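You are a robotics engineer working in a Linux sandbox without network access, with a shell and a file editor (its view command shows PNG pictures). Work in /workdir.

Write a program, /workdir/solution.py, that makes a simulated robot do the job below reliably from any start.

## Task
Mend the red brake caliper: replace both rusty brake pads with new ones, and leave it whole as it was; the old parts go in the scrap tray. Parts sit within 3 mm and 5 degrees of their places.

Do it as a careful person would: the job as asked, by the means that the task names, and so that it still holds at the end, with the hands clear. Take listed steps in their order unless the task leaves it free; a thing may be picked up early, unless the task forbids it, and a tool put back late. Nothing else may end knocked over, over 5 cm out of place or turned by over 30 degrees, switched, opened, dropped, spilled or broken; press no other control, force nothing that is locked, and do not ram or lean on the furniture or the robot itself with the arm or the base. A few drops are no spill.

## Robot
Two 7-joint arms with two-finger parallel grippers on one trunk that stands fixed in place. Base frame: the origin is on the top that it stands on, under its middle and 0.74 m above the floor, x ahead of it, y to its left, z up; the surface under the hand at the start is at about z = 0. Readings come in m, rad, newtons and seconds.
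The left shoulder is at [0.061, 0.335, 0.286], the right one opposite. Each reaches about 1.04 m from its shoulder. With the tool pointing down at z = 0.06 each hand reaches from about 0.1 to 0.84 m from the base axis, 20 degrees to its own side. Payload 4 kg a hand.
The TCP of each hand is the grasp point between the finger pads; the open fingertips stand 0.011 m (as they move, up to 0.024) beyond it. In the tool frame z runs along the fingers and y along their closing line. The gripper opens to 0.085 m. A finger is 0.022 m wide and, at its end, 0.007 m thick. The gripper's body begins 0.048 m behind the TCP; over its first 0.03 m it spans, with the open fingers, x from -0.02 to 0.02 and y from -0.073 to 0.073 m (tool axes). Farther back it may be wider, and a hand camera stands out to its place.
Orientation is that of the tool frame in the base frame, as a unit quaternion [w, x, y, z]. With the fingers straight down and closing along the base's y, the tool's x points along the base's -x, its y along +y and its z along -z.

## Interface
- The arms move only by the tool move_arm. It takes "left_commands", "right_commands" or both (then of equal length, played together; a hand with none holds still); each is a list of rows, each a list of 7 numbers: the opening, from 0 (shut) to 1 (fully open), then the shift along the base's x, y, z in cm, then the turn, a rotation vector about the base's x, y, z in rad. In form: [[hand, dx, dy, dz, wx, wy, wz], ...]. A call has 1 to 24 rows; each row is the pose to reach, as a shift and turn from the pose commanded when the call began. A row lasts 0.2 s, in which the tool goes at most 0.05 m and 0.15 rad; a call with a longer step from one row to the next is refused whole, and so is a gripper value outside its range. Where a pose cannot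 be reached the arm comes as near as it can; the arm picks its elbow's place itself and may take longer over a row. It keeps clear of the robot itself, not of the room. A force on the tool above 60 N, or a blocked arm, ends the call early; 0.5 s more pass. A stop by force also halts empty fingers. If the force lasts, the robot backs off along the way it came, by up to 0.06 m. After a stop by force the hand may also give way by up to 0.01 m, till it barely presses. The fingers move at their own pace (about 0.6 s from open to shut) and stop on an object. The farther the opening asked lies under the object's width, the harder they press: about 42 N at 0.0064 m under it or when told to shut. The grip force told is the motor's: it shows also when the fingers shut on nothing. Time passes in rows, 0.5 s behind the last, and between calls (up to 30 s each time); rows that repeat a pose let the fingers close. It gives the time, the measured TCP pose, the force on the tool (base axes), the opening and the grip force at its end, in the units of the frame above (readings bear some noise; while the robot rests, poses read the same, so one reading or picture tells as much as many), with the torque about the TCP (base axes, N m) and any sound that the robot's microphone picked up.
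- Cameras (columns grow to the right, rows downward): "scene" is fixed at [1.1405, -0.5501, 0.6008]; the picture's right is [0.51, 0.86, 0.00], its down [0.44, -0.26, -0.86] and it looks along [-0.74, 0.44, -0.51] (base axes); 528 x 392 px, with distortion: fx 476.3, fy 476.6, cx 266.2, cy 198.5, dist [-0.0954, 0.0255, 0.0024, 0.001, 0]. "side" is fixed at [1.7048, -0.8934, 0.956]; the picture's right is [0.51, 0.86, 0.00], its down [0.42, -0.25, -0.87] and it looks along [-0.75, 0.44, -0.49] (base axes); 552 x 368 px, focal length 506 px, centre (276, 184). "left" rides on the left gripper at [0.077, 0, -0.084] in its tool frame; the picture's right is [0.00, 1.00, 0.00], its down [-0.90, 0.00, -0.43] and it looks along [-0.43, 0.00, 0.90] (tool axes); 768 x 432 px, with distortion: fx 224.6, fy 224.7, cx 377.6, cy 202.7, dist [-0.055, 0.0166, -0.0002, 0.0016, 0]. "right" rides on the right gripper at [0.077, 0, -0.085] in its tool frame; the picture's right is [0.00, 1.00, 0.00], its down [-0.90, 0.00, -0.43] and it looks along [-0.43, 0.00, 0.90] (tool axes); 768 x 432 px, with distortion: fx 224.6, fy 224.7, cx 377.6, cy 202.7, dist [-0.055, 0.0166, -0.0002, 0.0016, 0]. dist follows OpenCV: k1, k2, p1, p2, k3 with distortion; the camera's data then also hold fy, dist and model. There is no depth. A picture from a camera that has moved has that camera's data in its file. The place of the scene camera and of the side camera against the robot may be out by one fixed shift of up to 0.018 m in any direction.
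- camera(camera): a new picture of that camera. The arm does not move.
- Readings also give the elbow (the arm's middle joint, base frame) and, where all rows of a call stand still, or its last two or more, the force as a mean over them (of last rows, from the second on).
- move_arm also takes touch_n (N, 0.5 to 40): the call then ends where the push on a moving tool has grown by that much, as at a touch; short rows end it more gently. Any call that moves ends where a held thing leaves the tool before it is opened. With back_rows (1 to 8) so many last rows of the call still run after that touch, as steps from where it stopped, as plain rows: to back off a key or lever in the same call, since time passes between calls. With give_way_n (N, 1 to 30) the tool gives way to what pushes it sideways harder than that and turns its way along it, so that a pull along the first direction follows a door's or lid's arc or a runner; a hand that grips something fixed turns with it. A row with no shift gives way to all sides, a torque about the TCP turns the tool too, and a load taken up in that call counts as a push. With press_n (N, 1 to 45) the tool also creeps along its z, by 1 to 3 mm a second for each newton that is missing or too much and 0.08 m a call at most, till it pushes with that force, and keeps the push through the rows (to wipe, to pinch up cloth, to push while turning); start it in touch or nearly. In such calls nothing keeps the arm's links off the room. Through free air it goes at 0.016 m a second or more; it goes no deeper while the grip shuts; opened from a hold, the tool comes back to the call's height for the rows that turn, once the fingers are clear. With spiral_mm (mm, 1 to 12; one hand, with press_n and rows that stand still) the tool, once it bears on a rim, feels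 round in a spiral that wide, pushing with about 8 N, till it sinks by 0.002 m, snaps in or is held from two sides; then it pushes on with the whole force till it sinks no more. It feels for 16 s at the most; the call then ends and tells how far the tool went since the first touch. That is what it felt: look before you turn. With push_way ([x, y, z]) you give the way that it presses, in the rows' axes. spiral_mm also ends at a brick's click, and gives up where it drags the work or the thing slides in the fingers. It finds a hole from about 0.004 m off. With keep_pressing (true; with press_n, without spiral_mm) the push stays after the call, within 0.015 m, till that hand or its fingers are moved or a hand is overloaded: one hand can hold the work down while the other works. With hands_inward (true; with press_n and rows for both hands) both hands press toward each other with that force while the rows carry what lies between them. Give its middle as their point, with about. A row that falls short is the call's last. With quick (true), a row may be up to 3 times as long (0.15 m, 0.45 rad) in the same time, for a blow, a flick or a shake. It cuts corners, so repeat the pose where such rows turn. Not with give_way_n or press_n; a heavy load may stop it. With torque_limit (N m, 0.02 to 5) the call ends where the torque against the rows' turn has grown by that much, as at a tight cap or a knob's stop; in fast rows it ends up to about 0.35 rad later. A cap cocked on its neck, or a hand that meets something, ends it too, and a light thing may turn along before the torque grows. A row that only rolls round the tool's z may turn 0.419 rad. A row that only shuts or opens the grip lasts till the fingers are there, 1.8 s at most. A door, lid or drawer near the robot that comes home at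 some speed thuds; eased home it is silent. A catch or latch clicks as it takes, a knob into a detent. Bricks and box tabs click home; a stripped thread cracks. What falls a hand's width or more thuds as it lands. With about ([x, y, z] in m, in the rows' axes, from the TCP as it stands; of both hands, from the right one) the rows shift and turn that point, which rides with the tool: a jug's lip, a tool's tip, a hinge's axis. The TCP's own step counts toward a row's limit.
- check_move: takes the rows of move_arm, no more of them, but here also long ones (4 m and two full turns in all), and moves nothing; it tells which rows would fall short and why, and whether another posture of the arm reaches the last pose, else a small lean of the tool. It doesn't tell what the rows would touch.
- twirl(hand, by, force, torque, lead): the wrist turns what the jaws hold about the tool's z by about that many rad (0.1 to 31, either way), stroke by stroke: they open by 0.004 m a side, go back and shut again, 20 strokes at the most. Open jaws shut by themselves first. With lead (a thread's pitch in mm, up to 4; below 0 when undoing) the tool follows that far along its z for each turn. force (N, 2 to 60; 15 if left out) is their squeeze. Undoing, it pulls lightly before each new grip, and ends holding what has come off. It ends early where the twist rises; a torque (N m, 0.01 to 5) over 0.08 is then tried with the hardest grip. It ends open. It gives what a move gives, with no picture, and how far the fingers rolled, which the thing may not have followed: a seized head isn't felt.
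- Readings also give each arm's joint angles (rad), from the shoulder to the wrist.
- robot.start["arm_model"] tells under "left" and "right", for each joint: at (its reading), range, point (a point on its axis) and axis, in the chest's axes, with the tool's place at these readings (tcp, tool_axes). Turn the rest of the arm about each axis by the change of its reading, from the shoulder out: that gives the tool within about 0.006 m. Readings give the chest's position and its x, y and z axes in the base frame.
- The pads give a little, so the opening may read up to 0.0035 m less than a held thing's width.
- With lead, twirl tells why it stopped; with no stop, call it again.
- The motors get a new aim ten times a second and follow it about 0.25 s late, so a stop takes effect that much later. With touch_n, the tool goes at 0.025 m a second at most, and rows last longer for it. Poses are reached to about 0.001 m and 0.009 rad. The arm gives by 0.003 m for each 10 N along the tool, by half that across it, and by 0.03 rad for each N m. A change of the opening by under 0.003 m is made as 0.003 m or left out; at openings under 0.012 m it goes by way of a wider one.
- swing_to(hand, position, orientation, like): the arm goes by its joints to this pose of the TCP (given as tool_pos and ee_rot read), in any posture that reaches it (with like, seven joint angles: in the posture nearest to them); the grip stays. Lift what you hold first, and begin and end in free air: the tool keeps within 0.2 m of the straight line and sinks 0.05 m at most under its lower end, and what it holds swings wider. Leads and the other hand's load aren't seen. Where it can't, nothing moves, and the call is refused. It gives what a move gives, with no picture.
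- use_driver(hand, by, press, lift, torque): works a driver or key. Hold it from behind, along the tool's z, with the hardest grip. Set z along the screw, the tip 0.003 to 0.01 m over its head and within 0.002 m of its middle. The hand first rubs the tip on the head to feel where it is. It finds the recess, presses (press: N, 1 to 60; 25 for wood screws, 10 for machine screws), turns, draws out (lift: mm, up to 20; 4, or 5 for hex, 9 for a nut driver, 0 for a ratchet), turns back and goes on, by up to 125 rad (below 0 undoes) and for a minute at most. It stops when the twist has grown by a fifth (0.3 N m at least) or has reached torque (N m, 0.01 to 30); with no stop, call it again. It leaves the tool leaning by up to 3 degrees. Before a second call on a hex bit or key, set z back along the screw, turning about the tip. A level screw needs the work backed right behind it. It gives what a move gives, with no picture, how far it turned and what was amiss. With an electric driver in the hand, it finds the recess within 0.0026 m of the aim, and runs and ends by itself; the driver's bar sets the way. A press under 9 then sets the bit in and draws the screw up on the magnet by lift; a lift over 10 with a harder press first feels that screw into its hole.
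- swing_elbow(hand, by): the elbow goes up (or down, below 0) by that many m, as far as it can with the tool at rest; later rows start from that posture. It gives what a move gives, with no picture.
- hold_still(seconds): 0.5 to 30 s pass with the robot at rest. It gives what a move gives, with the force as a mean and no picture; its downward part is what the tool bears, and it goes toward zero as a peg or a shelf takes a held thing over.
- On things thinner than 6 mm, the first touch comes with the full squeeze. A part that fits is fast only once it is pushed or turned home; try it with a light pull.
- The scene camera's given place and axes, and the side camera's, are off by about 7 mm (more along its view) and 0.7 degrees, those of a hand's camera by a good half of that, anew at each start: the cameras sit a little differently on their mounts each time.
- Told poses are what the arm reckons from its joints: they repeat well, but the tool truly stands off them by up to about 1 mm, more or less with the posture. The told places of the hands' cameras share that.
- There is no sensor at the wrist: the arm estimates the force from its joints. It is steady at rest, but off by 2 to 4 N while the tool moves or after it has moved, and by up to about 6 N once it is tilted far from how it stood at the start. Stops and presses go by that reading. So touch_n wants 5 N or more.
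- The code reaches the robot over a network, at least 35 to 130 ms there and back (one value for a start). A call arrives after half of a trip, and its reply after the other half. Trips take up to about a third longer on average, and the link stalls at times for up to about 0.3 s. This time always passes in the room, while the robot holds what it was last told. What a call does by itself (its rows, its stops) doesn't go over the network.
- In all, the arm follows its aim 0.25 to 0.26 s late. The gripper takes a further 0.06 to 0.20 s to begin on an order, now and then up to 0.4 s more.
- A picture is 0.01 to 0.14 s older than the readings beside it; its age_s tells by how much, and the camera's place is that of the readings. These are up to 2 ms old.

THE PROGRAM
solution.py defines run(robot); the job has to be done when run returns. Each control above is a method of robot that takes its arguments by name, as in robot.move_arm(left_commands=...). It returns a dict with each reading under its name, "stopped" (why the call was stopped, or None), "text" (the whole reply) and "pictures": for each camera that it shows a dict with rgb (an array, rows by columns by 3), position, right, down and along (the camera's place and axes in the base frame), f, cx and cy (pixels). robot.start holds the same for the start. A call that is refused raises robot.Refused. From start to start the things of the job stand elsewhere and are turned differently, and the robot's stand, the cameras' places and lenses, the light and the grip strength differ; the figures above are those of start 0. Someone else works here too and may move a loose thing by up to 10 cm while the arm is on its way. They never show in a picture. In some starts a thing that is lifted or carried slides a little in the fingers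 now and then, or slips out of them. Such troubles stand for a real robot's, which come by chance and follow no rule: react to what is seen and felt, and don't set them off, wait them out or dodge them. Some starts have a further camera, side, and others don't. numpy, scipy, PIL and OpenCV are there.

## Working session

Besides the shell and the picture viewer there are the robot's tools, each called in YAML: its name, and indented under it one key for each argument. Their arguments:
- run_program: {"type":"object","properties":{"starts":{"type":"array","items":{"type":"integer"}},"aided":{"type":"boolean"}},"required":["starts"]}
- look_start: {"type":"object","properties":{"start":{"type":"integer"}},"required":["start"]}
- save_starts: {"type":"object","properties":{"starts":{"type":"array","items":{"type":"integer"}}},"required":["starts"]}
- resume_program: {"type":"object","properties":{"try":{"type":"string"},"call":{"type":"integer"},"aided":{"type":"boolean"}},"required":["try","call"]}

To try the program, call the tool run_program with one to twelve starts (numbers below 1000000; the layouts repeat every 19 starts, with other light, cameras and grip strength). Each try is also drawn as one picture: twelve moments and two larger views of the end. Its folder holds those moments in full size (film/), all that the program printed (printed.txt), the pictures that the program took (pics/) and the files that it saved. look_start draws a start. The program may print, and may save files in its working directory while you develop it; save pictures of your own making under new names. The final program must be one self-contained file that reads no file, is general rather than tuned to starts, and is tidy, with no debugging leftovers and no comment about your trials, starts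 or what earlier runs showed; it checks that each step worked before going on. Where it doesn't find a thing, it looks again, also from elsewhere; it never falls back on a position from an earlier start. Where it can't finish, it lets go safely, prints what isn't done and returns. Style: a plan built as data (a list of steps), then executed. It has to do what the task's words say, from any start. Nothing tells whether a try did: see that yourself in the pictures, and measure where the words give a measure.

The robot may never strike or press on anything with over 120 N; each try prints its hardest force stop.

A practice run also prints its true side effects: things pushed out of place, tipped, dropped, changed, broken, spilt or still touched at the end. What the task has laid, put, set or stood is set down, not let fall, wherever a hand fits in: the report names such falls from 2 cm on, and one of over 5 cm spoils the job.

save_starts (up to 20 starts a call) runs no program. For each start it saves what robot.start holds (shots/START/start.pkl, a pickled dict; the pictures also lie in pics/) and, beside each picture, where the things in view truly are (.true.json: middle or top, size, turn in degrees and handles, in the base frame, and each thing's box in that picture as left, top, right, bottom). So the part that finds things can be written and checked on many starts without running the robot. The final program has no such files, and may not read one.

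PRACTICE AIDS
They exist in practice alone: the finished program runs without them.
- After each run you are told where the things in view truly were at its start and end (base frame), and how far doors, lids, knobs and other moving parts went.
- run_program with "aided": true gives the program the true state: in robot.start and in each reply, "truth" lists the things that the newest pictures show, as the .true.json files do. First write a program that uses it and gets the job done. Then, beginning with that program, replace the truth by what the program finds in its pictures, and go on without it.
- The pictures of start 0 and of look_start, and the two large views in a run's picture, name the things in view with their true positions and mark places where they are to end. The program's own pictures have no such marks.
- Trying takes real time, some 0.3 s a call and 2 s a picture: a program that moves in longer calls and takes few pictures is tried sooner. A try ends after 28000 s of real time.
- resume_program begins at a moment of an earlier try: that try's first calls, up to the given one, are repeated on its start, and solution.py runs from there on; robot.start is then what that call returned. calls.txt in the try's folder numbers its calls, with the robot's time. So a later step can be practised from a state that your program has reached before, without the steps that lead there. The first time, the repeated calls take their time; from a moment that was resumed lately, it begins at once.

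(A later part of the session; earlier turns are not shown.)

```bash
cd /workdir && cat src/d_arm.py src/e_bench.py
```

```text
# ------------------------------------------------------------------------------------------ arm

class Hand:
    """One arm, moved to absolute poses. Its postures are reckoned with the elbow straight up."""

    WIDE = 85

    def __init__(self, robot, side):
        self.robot, self.side = robot, side
        model = robot.start["arm_model"][side]
        chest = frame(np.transpose(robot.start["chest axes"]), 1000 * np.array(robot.start["chest position"]))
        joints = apply(chest, 1000 * np.array(model["point"] + [model["tcp"]]))
        self.shoulder = np.r_[joints[0, :2], joints[1, 2]]
        self.links = norm(np.diff([self.shoulder, *joints[[3, 5, 7]]], axis=0), axis=1)
        sense = np.sign(model["axis"][0][2])
        self.senses = np.array([sense, 1, -sense, 1, -sense, 1, -sense])
        self.limits = np.array(model["range"])
        self.heard, self.troubles = "", []
        self.note(robot.start)
        self.aim, self.opening = self.pose, min(self.width, self.WIDE)
        self.mount = inv(self.pose) @ View(robot.start["pictures"][side]).pose

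    def note(self, reply):
        w, x, y, z = reply[self.side + "_ee_rot"]
        self.pose = frame(Rotation.from_quat([x, y, z, w]).as_matrix(), 1000 * np.array(reply[self.side + "_tool_pos"]))
        self.width = 1000 * reply[self.side + "_width"]
        self.force, self.elbow = np.array(reply[self.side + "_force"]), 1000 * np.array(reply[self.side + "_elbow"])
        self.angles = np.array(reply[self.side + "_joint angles"]) * self.senses
        self.stopped, self.text = reply["stopped"], reply["text"]
        self.heard += "".join(line for line in self.text.splitlines() if line.startswith("heard"))

    def picture(self):
        return self.robot.camera(camera=self.side)["pictures"][self.side]

    def posture(self, poses):
        """The joint angles for one pose or a stack of them, mirrored to be alike for both arms."""
        upper, fore, hand = self.links
        wrist = poses[..., :3, 3] - hand * poses[..., :3, 2] - self.shoulder
        span = np.clip(norm(wrist, axis=-1), upper - fore + 1, upper + fore)
        swing = np.arctan2(wrist[..., 1], wrist[..., 0])
        bend = np.arccos(np.clip((span ** 2 - upper ** 2 - fore ** 2) / (2 * upper * fore), -1, 1))
        lean = (np.arctan2(norm(wrist[..., :2], axis=-1), wrist[..., 2])
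                - np.arctan2(fore * np.sin(bend), upper + fore * np.cos(bend)))
        forearm = Rotation.from_euler("ZY", np.c_[swing.ravel(), (lean + bend).ravel()]).inv().as_matrix()
        rest = forearm.reshape(*swing.shape, 3, 3) @ poses[..., :3, :3]
        roll = np.arctan2(rest[..., 1, 2], rest[..., 0, 2])
        over = np.abs(roll) > np.pi / 2
        pitch = np.arccos(np.clip(rest[..., 2, 2], -1, 1)) * np.where(over, -1, 1)
        spin = np.arctan2(-rest[..., 2, 1], rest[..., 2, 0])
        return np.stack([swing, lean, 0 * lean, bend, wrap(roll + over * np.pi), pitch, wrap(spin + over * np.pi)], -1)

    def pose_at(self, angles):
        swing, lean, _, bend, roll, pitch, spin = np.degrees(angles)
        upper, fore, hand = self.links
        return (shift(*self.shoulder) @ turn("z", swing) @ turn("y", lean) @ shift(z=upper) @ turn("y", bend)
                @ shift(z=fore) @ turn("z", roll) @ turn("y", pitch) @ turn("z", spin + 180) @ shift(z=hand))

    def strain(self, poses):
        """A cost that grows toward the joints' ends and where things went wrong; infinite out of reach."""
        angles = self.posture(poses)
        room = np.minimum(angles - self.limits[:, 0], self.limits[:, 1] - angles) - [0, 0.2, 0, 0, 0, 0.1, 0.12]
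        room[..., 0] = 1.85 - np.abs(angles[..., 0] - 0.22 * np.sign(self.shoulder[1]))
        room[..., 3] = np.minimum(angles[..., 3] - 0.25, self.limits[3, 1] - 0.05 - angles[..., 3])
        cost = (np.clip(1 - room / [0.6, 0.3, 0.3, 0.2, 0.3, 0.3, 0.5], 0, 1) ** 2).sum(-1)
        for trouble in self.troubles:
            cost = cost + np.maximum(1.5 - norm((poses - trouble) * [2, 2, 2, 0.015], axis=(-2, -1)), 0)
        return np.where(room.min(-1) > 0, cost, np.inf)

    def is_wound(self):
        """Whether the wrist has turned over or the elbow has sunk to the side."""
        swing, lean = np.degrees(self.posture(self.pose)[:2])
        elbow = self.shoulder + apply(turn("z", swing) @ turn("y", lean), (0, 0, self.links[0]))
        return abs(self.angles[4]) > 2.1 or norm(elbow - self.elbow) > 220

    def sweep(self, goal):
        """The poses on the way to the goal as the joints turn evenly. The wrist passes straight only unrolled."""
        start, end = self.posture(self.aim), self.posture(goal)
        if abs(start[5]) > 0.3 and abs(self.angles[4] - start[4]) > np.pi / 2:
            start[4:] = start[4] - np.pi * np.sign(start[4]), -start[5], start[6] + np.pi
        start[6] += 2 * np.pi * np.round((self.angles[4] + self.angles[6] - start[4] - start[6]) / (2 * np.pi))
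        stations = np.linspace(start, end, 4)
        if start[5] * end[5] < 0:
            stations[1:3, 4:6] = (0, start[5]), (0, end[5])
        legs = [np.linspace(a, b, int(norm((b - a) * [25, 25, 0, 20, 10, 12, 9])) + 1, endpoint=False)
                for a, b in zip(stations, stations[1:])]
        return [*map(self.pose_at, np.vstack(legs)), goal]

    def play(self, poses, **options):
        """Runs one row to each pose and tells whether that went without a stop."""
        for first in range(0, len(poses), 20):
            part = poses[first:first + 20]
            rows = [[self.opening / self.WIDE, *(gap(self.aim, pose) / [10, 10, 10, 1, 1, 1]).tolist()] for pose in part]
            self.note(self.robot.move_arm(**{self.side + "_commands": rows}, **options))
            self.aim = self.pose if self.stopped or "out of reach" in self.text else part[-1]
            if self.aim is not part[-1]:
                return False
        return True

    def move(self, *goals, pace=35, **options):
        """Goes straight from goal to goal, by at most pace a row."""
        rows = []
        for start, goal in zip((self.aim, *goals), goals):
            step = gap(start, goal)
            count = int(np.ceil(max(norm(step[:3]) / pace, norm(step[3:]) / 0.13)))
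            rows += [blend(start, goal, k / count) for k in range(1, count + 1)]
        return self.play(rows or [self.aim], **options)

    def settle(self, goal):
        """In free air, takes out what is left of the miss."""
        for _ in range(3):
            miss = gap(self.pose, goal)
            if norm(miss[:3]) < 0.6 and norm(miss[3:]) < 0.008:
                break
            self.aim = self.pose
            self.move(goal)

    def jaws(self, opening):
        self.opening = float(np.clip(opening, 0, self.WIDE))
        self.play([self.aim])

    def swing(self, goal):
        """Goes to the goal by the joints, ending with the elbow up; tells whether it could."""
        x, y, z, w = Rotation.from_matrix(goal[:3, :3]).as_quat().tolist()
        try:
            self.note(self.robot.swing_to(hand=self.side, position=(goal[:3, 3] / 1000).tolist(), orientation=[w, x, y, z],
                                          like=(self.posture(goal) * self.senses).tolist()))
        except self.robot.Refused:
            return False
        self.aim = self.pose
        return not self.stopped


# ---------------------------------------------------------------------------------------- bench

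class Bench:
    """What stands where.

    Whatever is neither bare wood nor a known thing counts as a hill. Amid the wood it has upright
    sides, and is the higher the broader it is.
    """

    CELL, HALF, HILL = 5, 1100, 290

    def __init__(self):
        line = np.arange(-self.HALF, self.HALF, self.CELL, float)
        self.grid = np.stack(np.meshgrid(line, line, [0], indexing="ij"), -1)[:, :, 0]
        self.wood = self.free = np.zeros(self.grid.shape[:2], bool)
        self.hills = np.full(self.free.shape, self.HILL)
        self.things = []

    def cells(self, points):
        cells = np.clip(np.rint((points[..., :2] + self.HALF) / self.CELL), 0, len(self.grid) - 1).astype(int)
        return cells[..., 0], cells[..., 1]

    def others(self, *things):
        return [thing for thing in self.things if thing.pose is not None and thing not in things]

    def is_free(self, points):
        return self.free[self.cells(points)]

    def distance(self, mask):
        """For each cell of the mask, how far it is to the nearest cell outside it."""
        return cv2.distanceTransform(mask.astype(np.uint8), cv2.DIST_L2, 5) * self.CELL

    def cover(self, groups):
        """The cells within the convex outlines of groups of points."""
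        mask = np.zeros(self.free.shape, np.uint8)
        for points in filter(len, groups):
            cv2.fillConvexPoly(mask, cv2.convexHull(np.ascontiguousarray(np.int32(self.cells(points)[::-1]).T)), 1)
        return mask > 0

    def footprints(self, things):
        return self.cover(apply(thing.pose, thing.corners) for thing in things)

    def paint(self, view, colour, height=0):
        """Where on a level plane the view shows the colour; not a number where it shows nothing."""
        plane = self.grid + [0, 0, height]
        pixels, depth = view.project(plane)
        near = view.shows(pixels) & (depth > 0) & (norm(plane - view.pose[:3, 3], axis=-1) < 3 * view.pose[2, 3])
        column, row = np.rint(pixels[near]).astype(int).T
        painted = np.full(self.free.shape, np.nan, np.float32)
        painted[near] = likeness(view.tones[row, column], colour)
        return painted

    def learn(self, views):
        """Marks as free the bench that the views show, and the bench under the known things."""
        for view in views:
            self.wood = self.wood | (cv2.morphologyEx(np.uint8(self.paint(view, "wood") > 0.5), cv2.MORPH_OPEN, np.ones((3, 3))) > 0)
        known = self.distance(~self.footprints(self.others())) < 15
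        self.free = cv2.morphologyEx(np.uint8(self.free | self.wood | known), cv2.MORPH_CLOSE, np.ones((5, 5))) > 0
        gaps = self.distance(~self.free & self.cover([self.grid[self.wood]]))
        walls = np.minimum(20 * gaps, 4 * cv2.dilate(gaps, np.ones((25, 25))))
        self.hills = np.minimum(np.maximum(walls, 2.5 * self.distance(~self.free)), self.HILL)

    def patches(self, thing, marks, count=3):
        """Poses at which the thing's footprint covers a patch of marks that has none around it."""
        middle, half, merits = len(self.grid) // 2, thing.corners[:, :2].max(0), []
        near = self.grid[middle - 30:middle + 31, middle - 30:middle + 31]
        for yaw in range(0, 180, 10):
            beyond = (np.abs(apply(turn("z", -yaw), near)[..., :2]) - half).max(-1)
            inside, around = beyond < -5, (beyond > 10) & (beyond < 30)
            merits.append(cv2.filter2D(np.float32(marks), -1, inside / inside.sum() - 2 * around / around.sum()))
        yaws, merit = 10 * np.argmax(merits, 0), np.max(merits, 0)
        for _ in range(count):
            cell = np.unravel_index(merit.argmax(), merit.shape)
            merit[norm(self.grid - self.grid[cell], axis=-1) < 100] = -np.inf
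            yield shift(*self.grid[cell]) @ turn("z", yaws[cell])

    def clearance(self, points, things, margins=0, hilly=True, far=40):
        """How far each point is from the bench and, less its margin, from the things; negative inside them."""
        flat = points.reshape(-1, 3)
        room = np.full(len(flat), float(far))
        for thing in things:
            local = apply(inv(thing.pose), flat)
            near = np.flatnonzero(np.all((local > thing.corners.min(0) - far) & (local < thing.corners.max(0) + far), 1))
            for solid in thing.solids if len(near) else ():
                room[near] = np.minimum(room[near], (local[near] @ solid.planes[:, :3].T + solid.planes[:, 3]).max(1))
        return np.minimum(room.reshape(points.shape[:-1]) - margins, points[..., 2] - hilly * self.hills[self.cells(points)])

    def landing(self, part, pose, fall):
        """Where the part comes to rest if it sinks straight down from about that pose, or None if not so soon."""
        poses = raised(pose, np.arange(-fall, 10, 0.25))
        free = self.clearance(apply(poses, part.hull), self.others(part), hilly=False).min(1) > -0.1
        return poses[np.flatnonzero(~free)[-1] + 1] if free[-1] and not free.all() else None

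    def spots(self, part, rest, near, shoulder):
        """Poses in easy reach in which the part would rest well clear of everything, and a cost for each."""
        openness = self.distance(self.free)
        room = np.minimum(openness - 25, self.distance(~self.footprints(self.others(part))))
        places = self.grid[::4, ::4][((room > 30) & (norm(self.grid[..., :2] - shoulder[:2], axis=-1) < 800))[::4, ::4]]
        ways = np.linspace(places, near, 16)[:12]
        costs = norm(ways[0, :, :2] - near[:2], axis=1) / 150 + np.clip(130 - openness[self.cells(ways)].min(0), 0, None) / 50
        best = np.argsort(costs)[:500]
        turns = np.array([turn("z", yaw) @ rest @ twin for yaw in range(0, 360, 30) for twin in part.TWINS])
        poses = (np.array([shift(*place) for place in places[best]]).reshape(-1, 1, 4, 4) @ turns).reshape(-1, 4, 4)
        least = room[self.cells(apply(poses, part.hull))].min(1)
        costs = np.repeat(costs[best], len(turns)) + np.clip(50 - least, 0, None) / 20
        return poses[least > 18], costs[least > 18]


# ---------------------------------------------------------------------------------------- parts

# The tool's pose in the part's frame, the part's width there, the opening to come with, how far the
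# hand may stay above that pose, a cost, and whether the part can be put into the caliper like that.
Grip = namedtuple("Grip", "pose width opening rise cost exact")

# The way into a seat as offsets from it, the height from which on the part has entered, the force that
# then takes it home, the height and the sound that tell so, and how many catches a grip on it bears.
Entry = namedtuple("Entry", "way entered force landed sound tries")

# Where to try next, across the seat, when a part catches.
TRIMS = (0, 0), (0, 0), (0, 1.5), (0, -1.5), (-1.2, 0), (1.2, 0), (-0.6, 2.8), (-0.6, -2.8)


def reach_for(point, lean, yaw, depth):
    """A tool pose that comes down on the point, which ends up depth beyond its centre point."""
    return shift(*point) @ lean @ turn("z", yaw) @ DOWN @ shift(z=-depth)


class Part(Thing):
    """A loose thing with its ways to be held and to lie, the handiest one first."""

    TWINS = (np.eye(4),)

    def __init__(self, name, solids, grips, lies):
        super().__init__(name, solids)
        self.seat, self.trims = None, itertools.cycle(TRIMS)
        self.grips = [grip._replace(pose=twin @ grip.pose) for grip in grips for twin in self.TWINS]
        self.rests = [shift(*-apply(lie, self.middle)[:2], -apply(lie, self.corners)[:, 2].min()) @ lie for lie in lies]
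        self.hull = np.vstack([self.skin[0][::8], self.corners[ConvexHull(self.corners).vertices]])

    def bench_grips(self):
        """The grips as they can be had on the part when it rests on the bench in its handiest way."""
        for twin, grip in itertools.product(self.TWINS, self.grips):
            tool = self.rests[0] @ twin @ grip.pose
            rise = max(1.5 - apply(tool, hand_points(grip.width))[:, 2].min(), 0)
            if rise < grip.rise + 1:
                yield grip._replace(pose=inv(self.rests[0] @ twin) @ raised(tool, rise))

    def is_at(self, pose, millimetres, degrees):
        return any(norm(apply(pose @ twin, self.middle) - self.centre) < millimetres
                   and norm(gap(pose @ twin, self.pose)[3:]) < np.radians(degrees) for twin in self.TWINS)

    def is_seated(self):
        return self.is_at(self.seat, 2.2, 4.5)

    def targets(self):
        """The ways to bring the part to its seat, each as the poses to pass, and their costs."""
        return [[self.seat @ twin] for twin in self.TWINS], 0

    def fittings(self):
        """The poses in the caliper that the part may have if it is near where it is believed to be."""
        return [self.seat] if norm(self.seat[:2, 3] - self.pose[:2, 3]) < 30 else []

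    def doubles(self):
        """The poses in which the part would look much the same as it does now."""
        return [self.pose]

    def toppled(self):
        """The part turned about its middle onto each of its rests, with the degrees it takes, nearest first."""
        results = []
        for twin, rest in itertools.product(self.TWINS, self.rests):
            up = self.pose[:3, :3] @ (twin @ inv(rest))[:3, 2]
            axis, angle = np.cross(up, [0, 0, 1]), np.arccos(np.clip(up[2], -1, 1))
            tilt = nudge([0, 0, 0, *axis / (norm(axis) + 1e-9) * angle])
            results.append((shift(*self.centre) @ tilt @ shift(*-self.centre) @ self.pose, np.degrees(angle)))
        return sorted(results, key=lambda result: result[1])


class Pad(Part):
    """It enters clear of the caliper's bosses, and then slides down along them."""

    ENTRY = Entry([(4, 0, 72), (4, 0, 52), (-0.4, 0, 52)], 24, 18, 7, "", 1)

    def __init__(self, name, colour, thickness):
        faces, edges = (thickness, thickness + 11, 3), (76, Hand.WIDE, 13)
        grips = [Grip(reach_for((thickness / 2, 0, 40), turn("x", lean), yaw, 17), *faces, abs(lean) / 20, True)
                 for lean in (0, -5, 5, -12, 12) for yaw in (90, -90)]
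        grips += [Grip(reach_for((thickness / 2, side * 22, 28), turn("x", -side * lean), yaw, 12), *faces, 2, False)
                  for side in SIDES for lean in (45, 90, 135) for yaw in (90, -90)]
        grips += [Grip(reach_for((4, 0, 34), turn("y", lean), yaw, 7), *edges, 1.5, False)
                  for lean in (0, -20, 20, -45, 45, -65, 65, -90, 90, -115, 115, -135, 135) for yaw in (0, 180)]
        super().__init__(name, pad_shape(colour, thickness), grips, [np.eye(4), turn("y", 90), turn("y", -90)])


class Clip(Part):
    TWINS = np.eye(4), turn("z", 180)
    ENTRY = Entry([(-1.5, 0, 30), (-1.5, 0, 19), (0, 0, 19)], 12, 40, 12, "snap", 6)

    def __init__(self, name):
        grips = [Grip(reach_for((0, 0, 8), turn("y", -lean), yaw, 19), 20, 27, 12, cost + (yaw != 0), lean < 50)
                 for lean, cost in ((30, 0), (20, 0.8), (45, 0.4), (0, 1), (65, 2), (90, 2), (120, 2)) for yaw in (0, 180)]
        super().__init__(name, clip_shape(), grips, [turn("y", 90)])


class Spring(Part):
    TWINS = np.eye(4), turn("z", 180)
    ENTRY = Entry([(0, 0, 30), (0, 0, 12)], 0, 0, 1.8, "", 4)

    def __init__(self, name):
        grips = [Grip(reach_for((0, 0, 16), turn("z", yaw) @ turn("y", lean), 0, 18), 14, 26, 3, abs(lean) / 20 + yaw / 180, abs(lean) < 30)
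                 for yaw in (0, 90) for lean in (0, -20, 20, -45, 45)]
        super().__init__(name, spring_shape(), grips, [np.eye(4)])


class Pin(Part):
    """Being round, it is always reckoned as turned so that its y axis is level."""

    ROLLS = 0, -12, 12, -22, 22, -30, 30

    def __init__(self, name):
        grips = [grip._replace(cost=grip.cost + cost, rise=7, exact=cost < 1)
                 for station, width, cost in ((3, 6, 0), (14, 6, 0.6), (45, 11, 1.5), (-22, 6, 3))
                 for grip in self.grips_at(station, width, (0,) if cost < 1 else (0, -24, 24))]
        super().__init__(name, pin_shape(), grips, [turn("y", -PIN_SLOPE)])
        self.pushed_from = np.inf

    @staticmethod
    def grips_at(station, width, rolls=ROLLS, depth=17):
        return [Grip(reach_for((station, 0, 0), turn("x", roll) @ turn("y", pitch), yaw, depth), width, width + 15, 0,
                     abs(roll) / 20 + abs(pitch) / 15 + (yaw == 0) / 4, True)
                for roll in rolls for pitch in (0, -15, 15) for yaw in (180, 0)]

    def unroll(self, up=(0, 0, 1)):
        _, y, z = np.array(up) @ self.pose[:3, :3]
        self.pose = self.pose @ turn("x", np.degrees(np.arctan2(-y, z)))

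    def stand_out(self):
        """How far the pin stands out of its seat, or None if it is not in that hole."""
        pose = inv(self.seat) @ self.pose
        return pose[0, 3] if pose[0, 3] < 88 and norm(pose[1:3, 3]) < 6 and pose[0, 0] > 0.99 else None

    def stroke(self, start, end, swing, roll=0):
        """The poses that the pin passes when it is worked along its hole."""
        return [self.seat @ shift(out) @ turn("x", roll + angle) for out in (start, end) for angle in (0, -swing, swing)]

    def targets(self):
        return [self.stroke(97, 50, 14, roll) for roll in self.ROLLS], np.abs(self.ROLLS) / 20

    def fittings(self):
        out = self.stand_out()
        return [] if out is None else [self.seat @ shift(near) for near in range(0, 88, 2)]

    def is_at(self, pose, millimetres, degrees):
        return norm(pose[:3, 3] - self.pose[:3, 3]) < millimetres and pose[:3, 0] @ self.pose[:3, 0] > np.cos(np.radians(degrees))

    def is_seated(self):
        return self.is_at(self.seat, 1.5, 4.5)

    def doubles(self):
        self.unroll()
        return [self.pose @ shift(slide) @ turn("z", yaw) for slide in range(-60, 61, 5) for yaw in (0, 180)]

    def toppled(self):
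        self.unroll()
        return super().toppled()


@cache
def hand_points(opening):
    """Points on the fingers, the camera and the wrist, in the tool's frame."""
    solids = hand_shape(opening)
    wrist = [Solid("hand", box((35, 100), both(25), (-112, -68))), Solid("hand", lathe(2, (0, 0), (-80, 42), (-140, 50), (-330, 50))),
             Solid("hand", lathe(2, (0, 0), (-135, 70), (-185, 70)))]
    return np.vstack([*(solid.points for solid in solids + wrist), surface(solids[1::2], 5)[0],
                      surface(solids[::2], 12)[0], surface(wrist, 28)[0]])
```

```bash
cd /workdir && cat src/f_worker.py
```

```text
# --------------------------------------------------------------------------------------- worker

Choice = namedtuple("Choice", "grip goal cost")


def back(poses):
    return poses @ shift(z=-25)


def hover(poses):
    """Where the tool waits before it comes to a pose, and after it has left it."""
    return raised(back(poses), 45)


class Worker:
    """The working arm and its camera, with the looks and moves that all steps are made of."""

    def __init__(self, hand, bench, body):
        self.hand, self.bench, self.body = hand, bench, body
        self.lens, self.wood = np.eye(4), None
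        self.held = self.grip = None

    # Moving

    def room(self, poses, opening, *ignored, load=False, roughly=False):
        """How far the hand, and perhaps its load, stay from everything at each pose; the wrist wants a margin."""
        points = hand_points(round(opening))[::12 if roughly else 1]
        if load and self.held:
            points = np.vstack([points, apply(inv(self.grip.pose), self.held.hull)])
        margins = np.clip(-40 - points[:, 2], 0, 120) / 10
        return self.bench.clearance(apply(poses, points), self.bench.others(self.held, *ignored), margins).min(-1)

    def expect(self, went=True, otherwise="the arm was stopped"):
        """Checks that a move went through and that the load is still there."""
        if self.held:
            self.held.pose = self.hand.pose @ inv(self.grip.pose)
            if not self.is_holding():
                raise Mishap(f"the {self.held.name} slipped out of the fingers")
        if not went:
            raise Mishap(otherwise)

    def is_holding(self):
        return abs(self.hand.width - self.grip.width) < 3.5 and "left the tool" not in self.hand.text

    def route(self, goal):
        """A way to the goal that rises over whatever stands between."""
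        path = np.array(self.hand.sweep(goal))
        lifts, tight = np.zeros(len(path)), np.arange(len(path))
        while len(tight) and lifts.max() < Bench.HILL:
            tight = tight[self.room(raised(path[tight], lifts[tight]), self.hand.width, self.body, load=True) < 14]
            lifts[tight] += 12
        lifts = maximum_filter1d(lifts, 3)
        return *raised(path, np.minimum(np.maximum.accumulate(lifts), np.maximum.accumulate(lifts[::-1])[::-1])), goal

    def travel(self, goal):
        """Goes through free air and tells whether it got there; where the arm falls short, it tries on from there."""
        for _ in range(3):
            self.unwind()
            self.hand.move(*self.route(goal))
            self.expect(not self.hand.stopped)
            there = norm(gap(self.hand.pose, goal) * [1, 1, 1, 100, 100, 100]) < 8
            if there and not self.hand.is_wound():
                break
        return there

    def go(self, goal):
        if not self.travel(goal):
            self.shun(goal, "the arm cannot get there")

    def shun(self, pose, reason):
        """Has the next attempt prefer other poses than this one."""
        self.hand.troubles.append(pose)
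        raise Mishap(reason)

    def feel(self, *goals, force=9, pace=5):
        """Moves gently and tells whether it got through. The force reading wavers, so a touch has to recur."""
        for goal in goals:
            for _ in range(4):
                start = self.hand.pose
                if self.hand.move(goal, pace=pace, touch_n=force):
                    break
                self.expect("out of reach" not in self.hand.text)
                if norm(gap(start, self.hand.pose)[:3]) < 4:
                    return False
                self.hand.move(blend(self.hand.pose, start, 2 / norm(gap(start, self.hand.pose)[:3])))
            else:
                return False
        self.expect()
        return True

    def unwind(self):
        """High over the bench, brings an arm that has wound itself up back to its usual posture."""
        hand = self.hand
        if hand.is_wound():
            hand.move(raised(hand.aim, max(0, 330 - hand.aim[2, 3])))
            hand.swing(self.home())
            self.expect()

    def home(self):
        """A pose high over the bench, at a comfortable distance from the shoulder."""
        way = self.hand.pose[:2, 3] - self.hand.shoulder[:2]
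        yaw = np.degrees(np.arctan2(way[1], way[0]))
        return shift(*self.hand.shoulder[:2], 350) @ turn("z", yaw) @ shift(420) @ turn("z", 180) @ DOWN

    # Looking

    def picture(self):
        view = View(self.hand.picture(), self.hand)
        self.wood = view.wood() if self.wood is None else self.wood
        view.tones -= self.wood
        view.pose = view.pose @ self.lens
        return view

    def viewpoints(self, target, distance, count, *ignored):
        """Tool poses from which the camera sees the target from so many sides."""
        sides = np.array(list(itertools.product(range(0, 360, 15), (65, 78, 52))))
        cameras = np.array([shift(*target) @ turn("z", azimuth) @ turn("y", elevation + 90) @ turn("z", 90) @ shift(z=-distance)
                            for azimuth, elevation in sides])
        poses = cameras @ inv(self.hand.mount)
        sight = target + (cameras[:, None, :3, 3] - target) * np.linspace(25 / distance, 1, 20)[:, None]
        costs = (self.hand.strain(poses) + np.abs(sides[:, 1] - 65) / 30
                 + 0.15 * np.abs(self.hand.posture(poses) - self.hand.posture(self.hand.aim)).sum(1)
                 + 2 * (self.bench.clearance(sight, self.bench.others(self.held, *ignored)).min(1) < 0))
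        costs[self.room(poses, self.hand.opening if not self.held else self.hand.width, load=True) < 15] = np.inf
        chosen = []
        while len(chosen) < count and np.isfinite(costs.min()):
            chosen.append(costs.argmin())
            apart = np.abs(wrap(np.radians(sides[:, 0] - sides[chosen[-1], 0])))
            costs = costs + np.where(apart < 0.3, np.inf, 5 * np.maximum(1 - apart / min(2 * np.pi / count, 1.6), 0))
        return sorted(poses[chosen], key=lambda pose: self.hand.posture(pose)[6])

    def look(self, target, distance, count, *ignored):
        """Pictures of the target from several sides, from farther off if the arm cannot come that near."""
        if not self.held:
            self.hand.opening = Hand.WIDE
        for stretch in (1, 1.25, 1.6, 0.8, 2.2):
            poses = self.viewpoints(target, distance * stretch, count, *ignored)
            if len(poses) >= min(count, 2):
                break
        views = []
        for pose in poses:
            self.travel(pose)
            views.append(self.picture())
        return views

    # Handling

    def reachable(self, part, pose, grips):
        """Those of the grips that can be had on the part at a pose, each just clear of what it lies on."""
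        tools = pose @ np.array([grip.pose for grip in grips]).reshape(-1, 4, 4)
        costs = [grip.cost for grip in grips] + self.hand.strain(tools) + self.hand.strain(hover(tools))
        for k in np.argsort(costs)[:np.isfinite(costs).sum()]:
            grip, tries = grips[k], raised(tools[k], np.arange(grips[k].rise + 1))
            rooms = np.minimum(self.room(tries, grip.width, part), self.room(tries, grip.opening, part))
            tool = tries[np.argmax(rooms >= min(rooms.max(), 0.9))]
            if rooms.max() > 0.3 and self.room(np.array([back(tool), hover(tool)]), grip.opening, part).min() > 2:
                yield grip._replace(pose=inv(pose) @ tool, cost=costs[k])

    def pair(self, part, grips, goals, costs=0, loosely=False, is_good=None):
        """The grip and the goal that strain the arm least and bump into nothing, or None.

        The grips come by rising cost, and each goal is a series of poses that the part has to pass.
        Where it is set down loosely, the fingertips may touch a little before it does.
        """
        best, goals = Choice(None, None, np.inf), np.array(goals)
        for grip in grips if len(goals) else ():
            if grip.cost >= best.cost:
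                break
            tools = raised(goals @ grip.pose, loosely * (grip.rise + 1))
            totals = grip.cost + costs + self.hand.strain(tools).max(1) + self.hand.strain(hover(tools[:, 0]))
            order = np.argsort(totals)[:(totals < best.cost).sum()]
            for k in order[self.room(tools[order, 0], grip.width, part, roughly=True) > 1][:200]:
                leaving = np.array([tools[k, 0], back(tools[k, 0]), hover(tools[k, 0])])
                if (self.room(leaving, grip.opening, part).min() > 1 and self.room(tools[k], grip.width, part).min() > 1
                        and (not is_good or is_good(goals[k, 0]))):
                    best = Choice(grip, goals[k, 0], totals[k])
                    break
        return best if best.grip else None

    def choose(self, part, grips, *goals):
        """Pairs a goal with a grip that can be had on the part where it is; in the hand, it keeps its grip."""
        return self.pair(part, [self.grip] if self.held else self.reachable(part, part.pose, grips), *goals)

    def approach(self, pose):
        """Comes gently from above to a pose."""
        self.expect(self.hand.move(hover(pose)))
        if not self.feel(back(pose), pose @ shift(z=-2)):
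            self.shun(pose, "the way down is blocked")
        self.hand.settle(pose)

    def grasp(self, part, grip):
        """Shuts the fingers on the part; on a flat one, with their tips down on the bench."""
        hand, pose = self.hand, part.pose @ grip.pose
        hand.opening = grip.opening
        self.go(hover(pose))
        hand.jaws(grip.opening)
        self.approach(pose)
        above = apply(pose, hand_points(round(grip.opening)))[:, 2].min()
        if above < 3:
            hand.move(raised(pose, -above - 0.5), pace=1.5, touch_n=6)
        hand.jaws(0)
        miss = gap(np.eye(4), inv(pose) @ hand.pose) * [1, 0, 1, 0, 1, 0]
        self.held, self.grip = part, grip._replace(pose=grip.pose @ nudge(miss), cost=0)
        if not self.is_holding():
            self.shun(pose, f"the fingers missed the {part.name}")

    def lift(self):
        goal = raised(self.hand.aim, 70)
        self.expect(self.feel(goal, force=15, pace=8) or self.hand.move(goal, pace=4), f"the {self.held.name} is stuck")

    def release(self):
        """Opens the fingers and takes them away."""
        self.hand.jaws(self.grip.opening)
        self.held = None
        self.expect(self.hand.move(back(self.hand.aim), hover(self.hand.aim), pace=10))

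    def set_down(self, goal):
        """Lowers the load onto the bench or the tray till it touches."""
        pose = goal @ self.grip.pose
        if self.feel(raised(pose, self.grip.rise + 5)):
            self.feel(raised(pose, -10), force=6, pace=2.5)
        self.expect(self.hand.pose[2, 3] < pose[2, 3] + 30, "the way down is blocked")
        self.release()

    def twist(self, axis, distance, lead, swing):
        """Works the held pin along its hole, turning it to and fro; gives how far the hand got."""
        hand, sense = self.hand, np.sign(distance)
        hold, last, trim, done = inv(axis) @ hand.aim, np.zeros(4), np.zeros(2), [0]
        while done[-1] < abs(distance) - 0.3 and (len(done) < 8 or done[-1] > done[-7] + 1):
            target = np.r_[sense * min(done[-1] + lead, abs(distance) + 2), trim, swing * (-1) ** len(done)]
            count = max(3, int(np.ceil(abs(target[3] - last[3]) / 7)))
            stroke = np.linspace(last, target, count + 1)[1:]
            self.expect(hand.play([axis @ shift(*row[:3]) @ turn("x", row[3]) @ hold for row in stroke]))
            reached = (inv(axis) @ hand.pose @ inv(hold))[:3, 3]
            last, trim = target, np.clip(trim - 0.3 * reached[1:], -3, 3)
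            done.append(sense * reached[0])
        self.expect(hand.move(axis @ shift(sense * done[-1]) @ hold))
        return done[-1]

    def shove(self, axis, distance):
        """Pushes against the axis with shut fingers, a little harder each time, till nothing gives."""
        hand, start = self.hand, self.hand.pose
        hold, trim, done, lag = inv(axis) @ hand.aim, np.zeros(2), 0, 0
        while done < distance + 3:
            ahead = min(done + min(lag + 8, 18), distance + 12)
            self.expect(hand.move(axis @ shift(-ahead, *trim) @ hold, pace=4))
            reached = gap(start, hand.pose)[:3] @ axis[:3, :3]
            if -reached[0] < done + 0.7 and lag > 7:
                break
            done, trim = -reached[0], np.clip(trim - 0.7 * reached[1:], -6, 6)
            lag = ahead - done
        self.expect(hand.move(axis @ shift(5 - done) @ hold))
```

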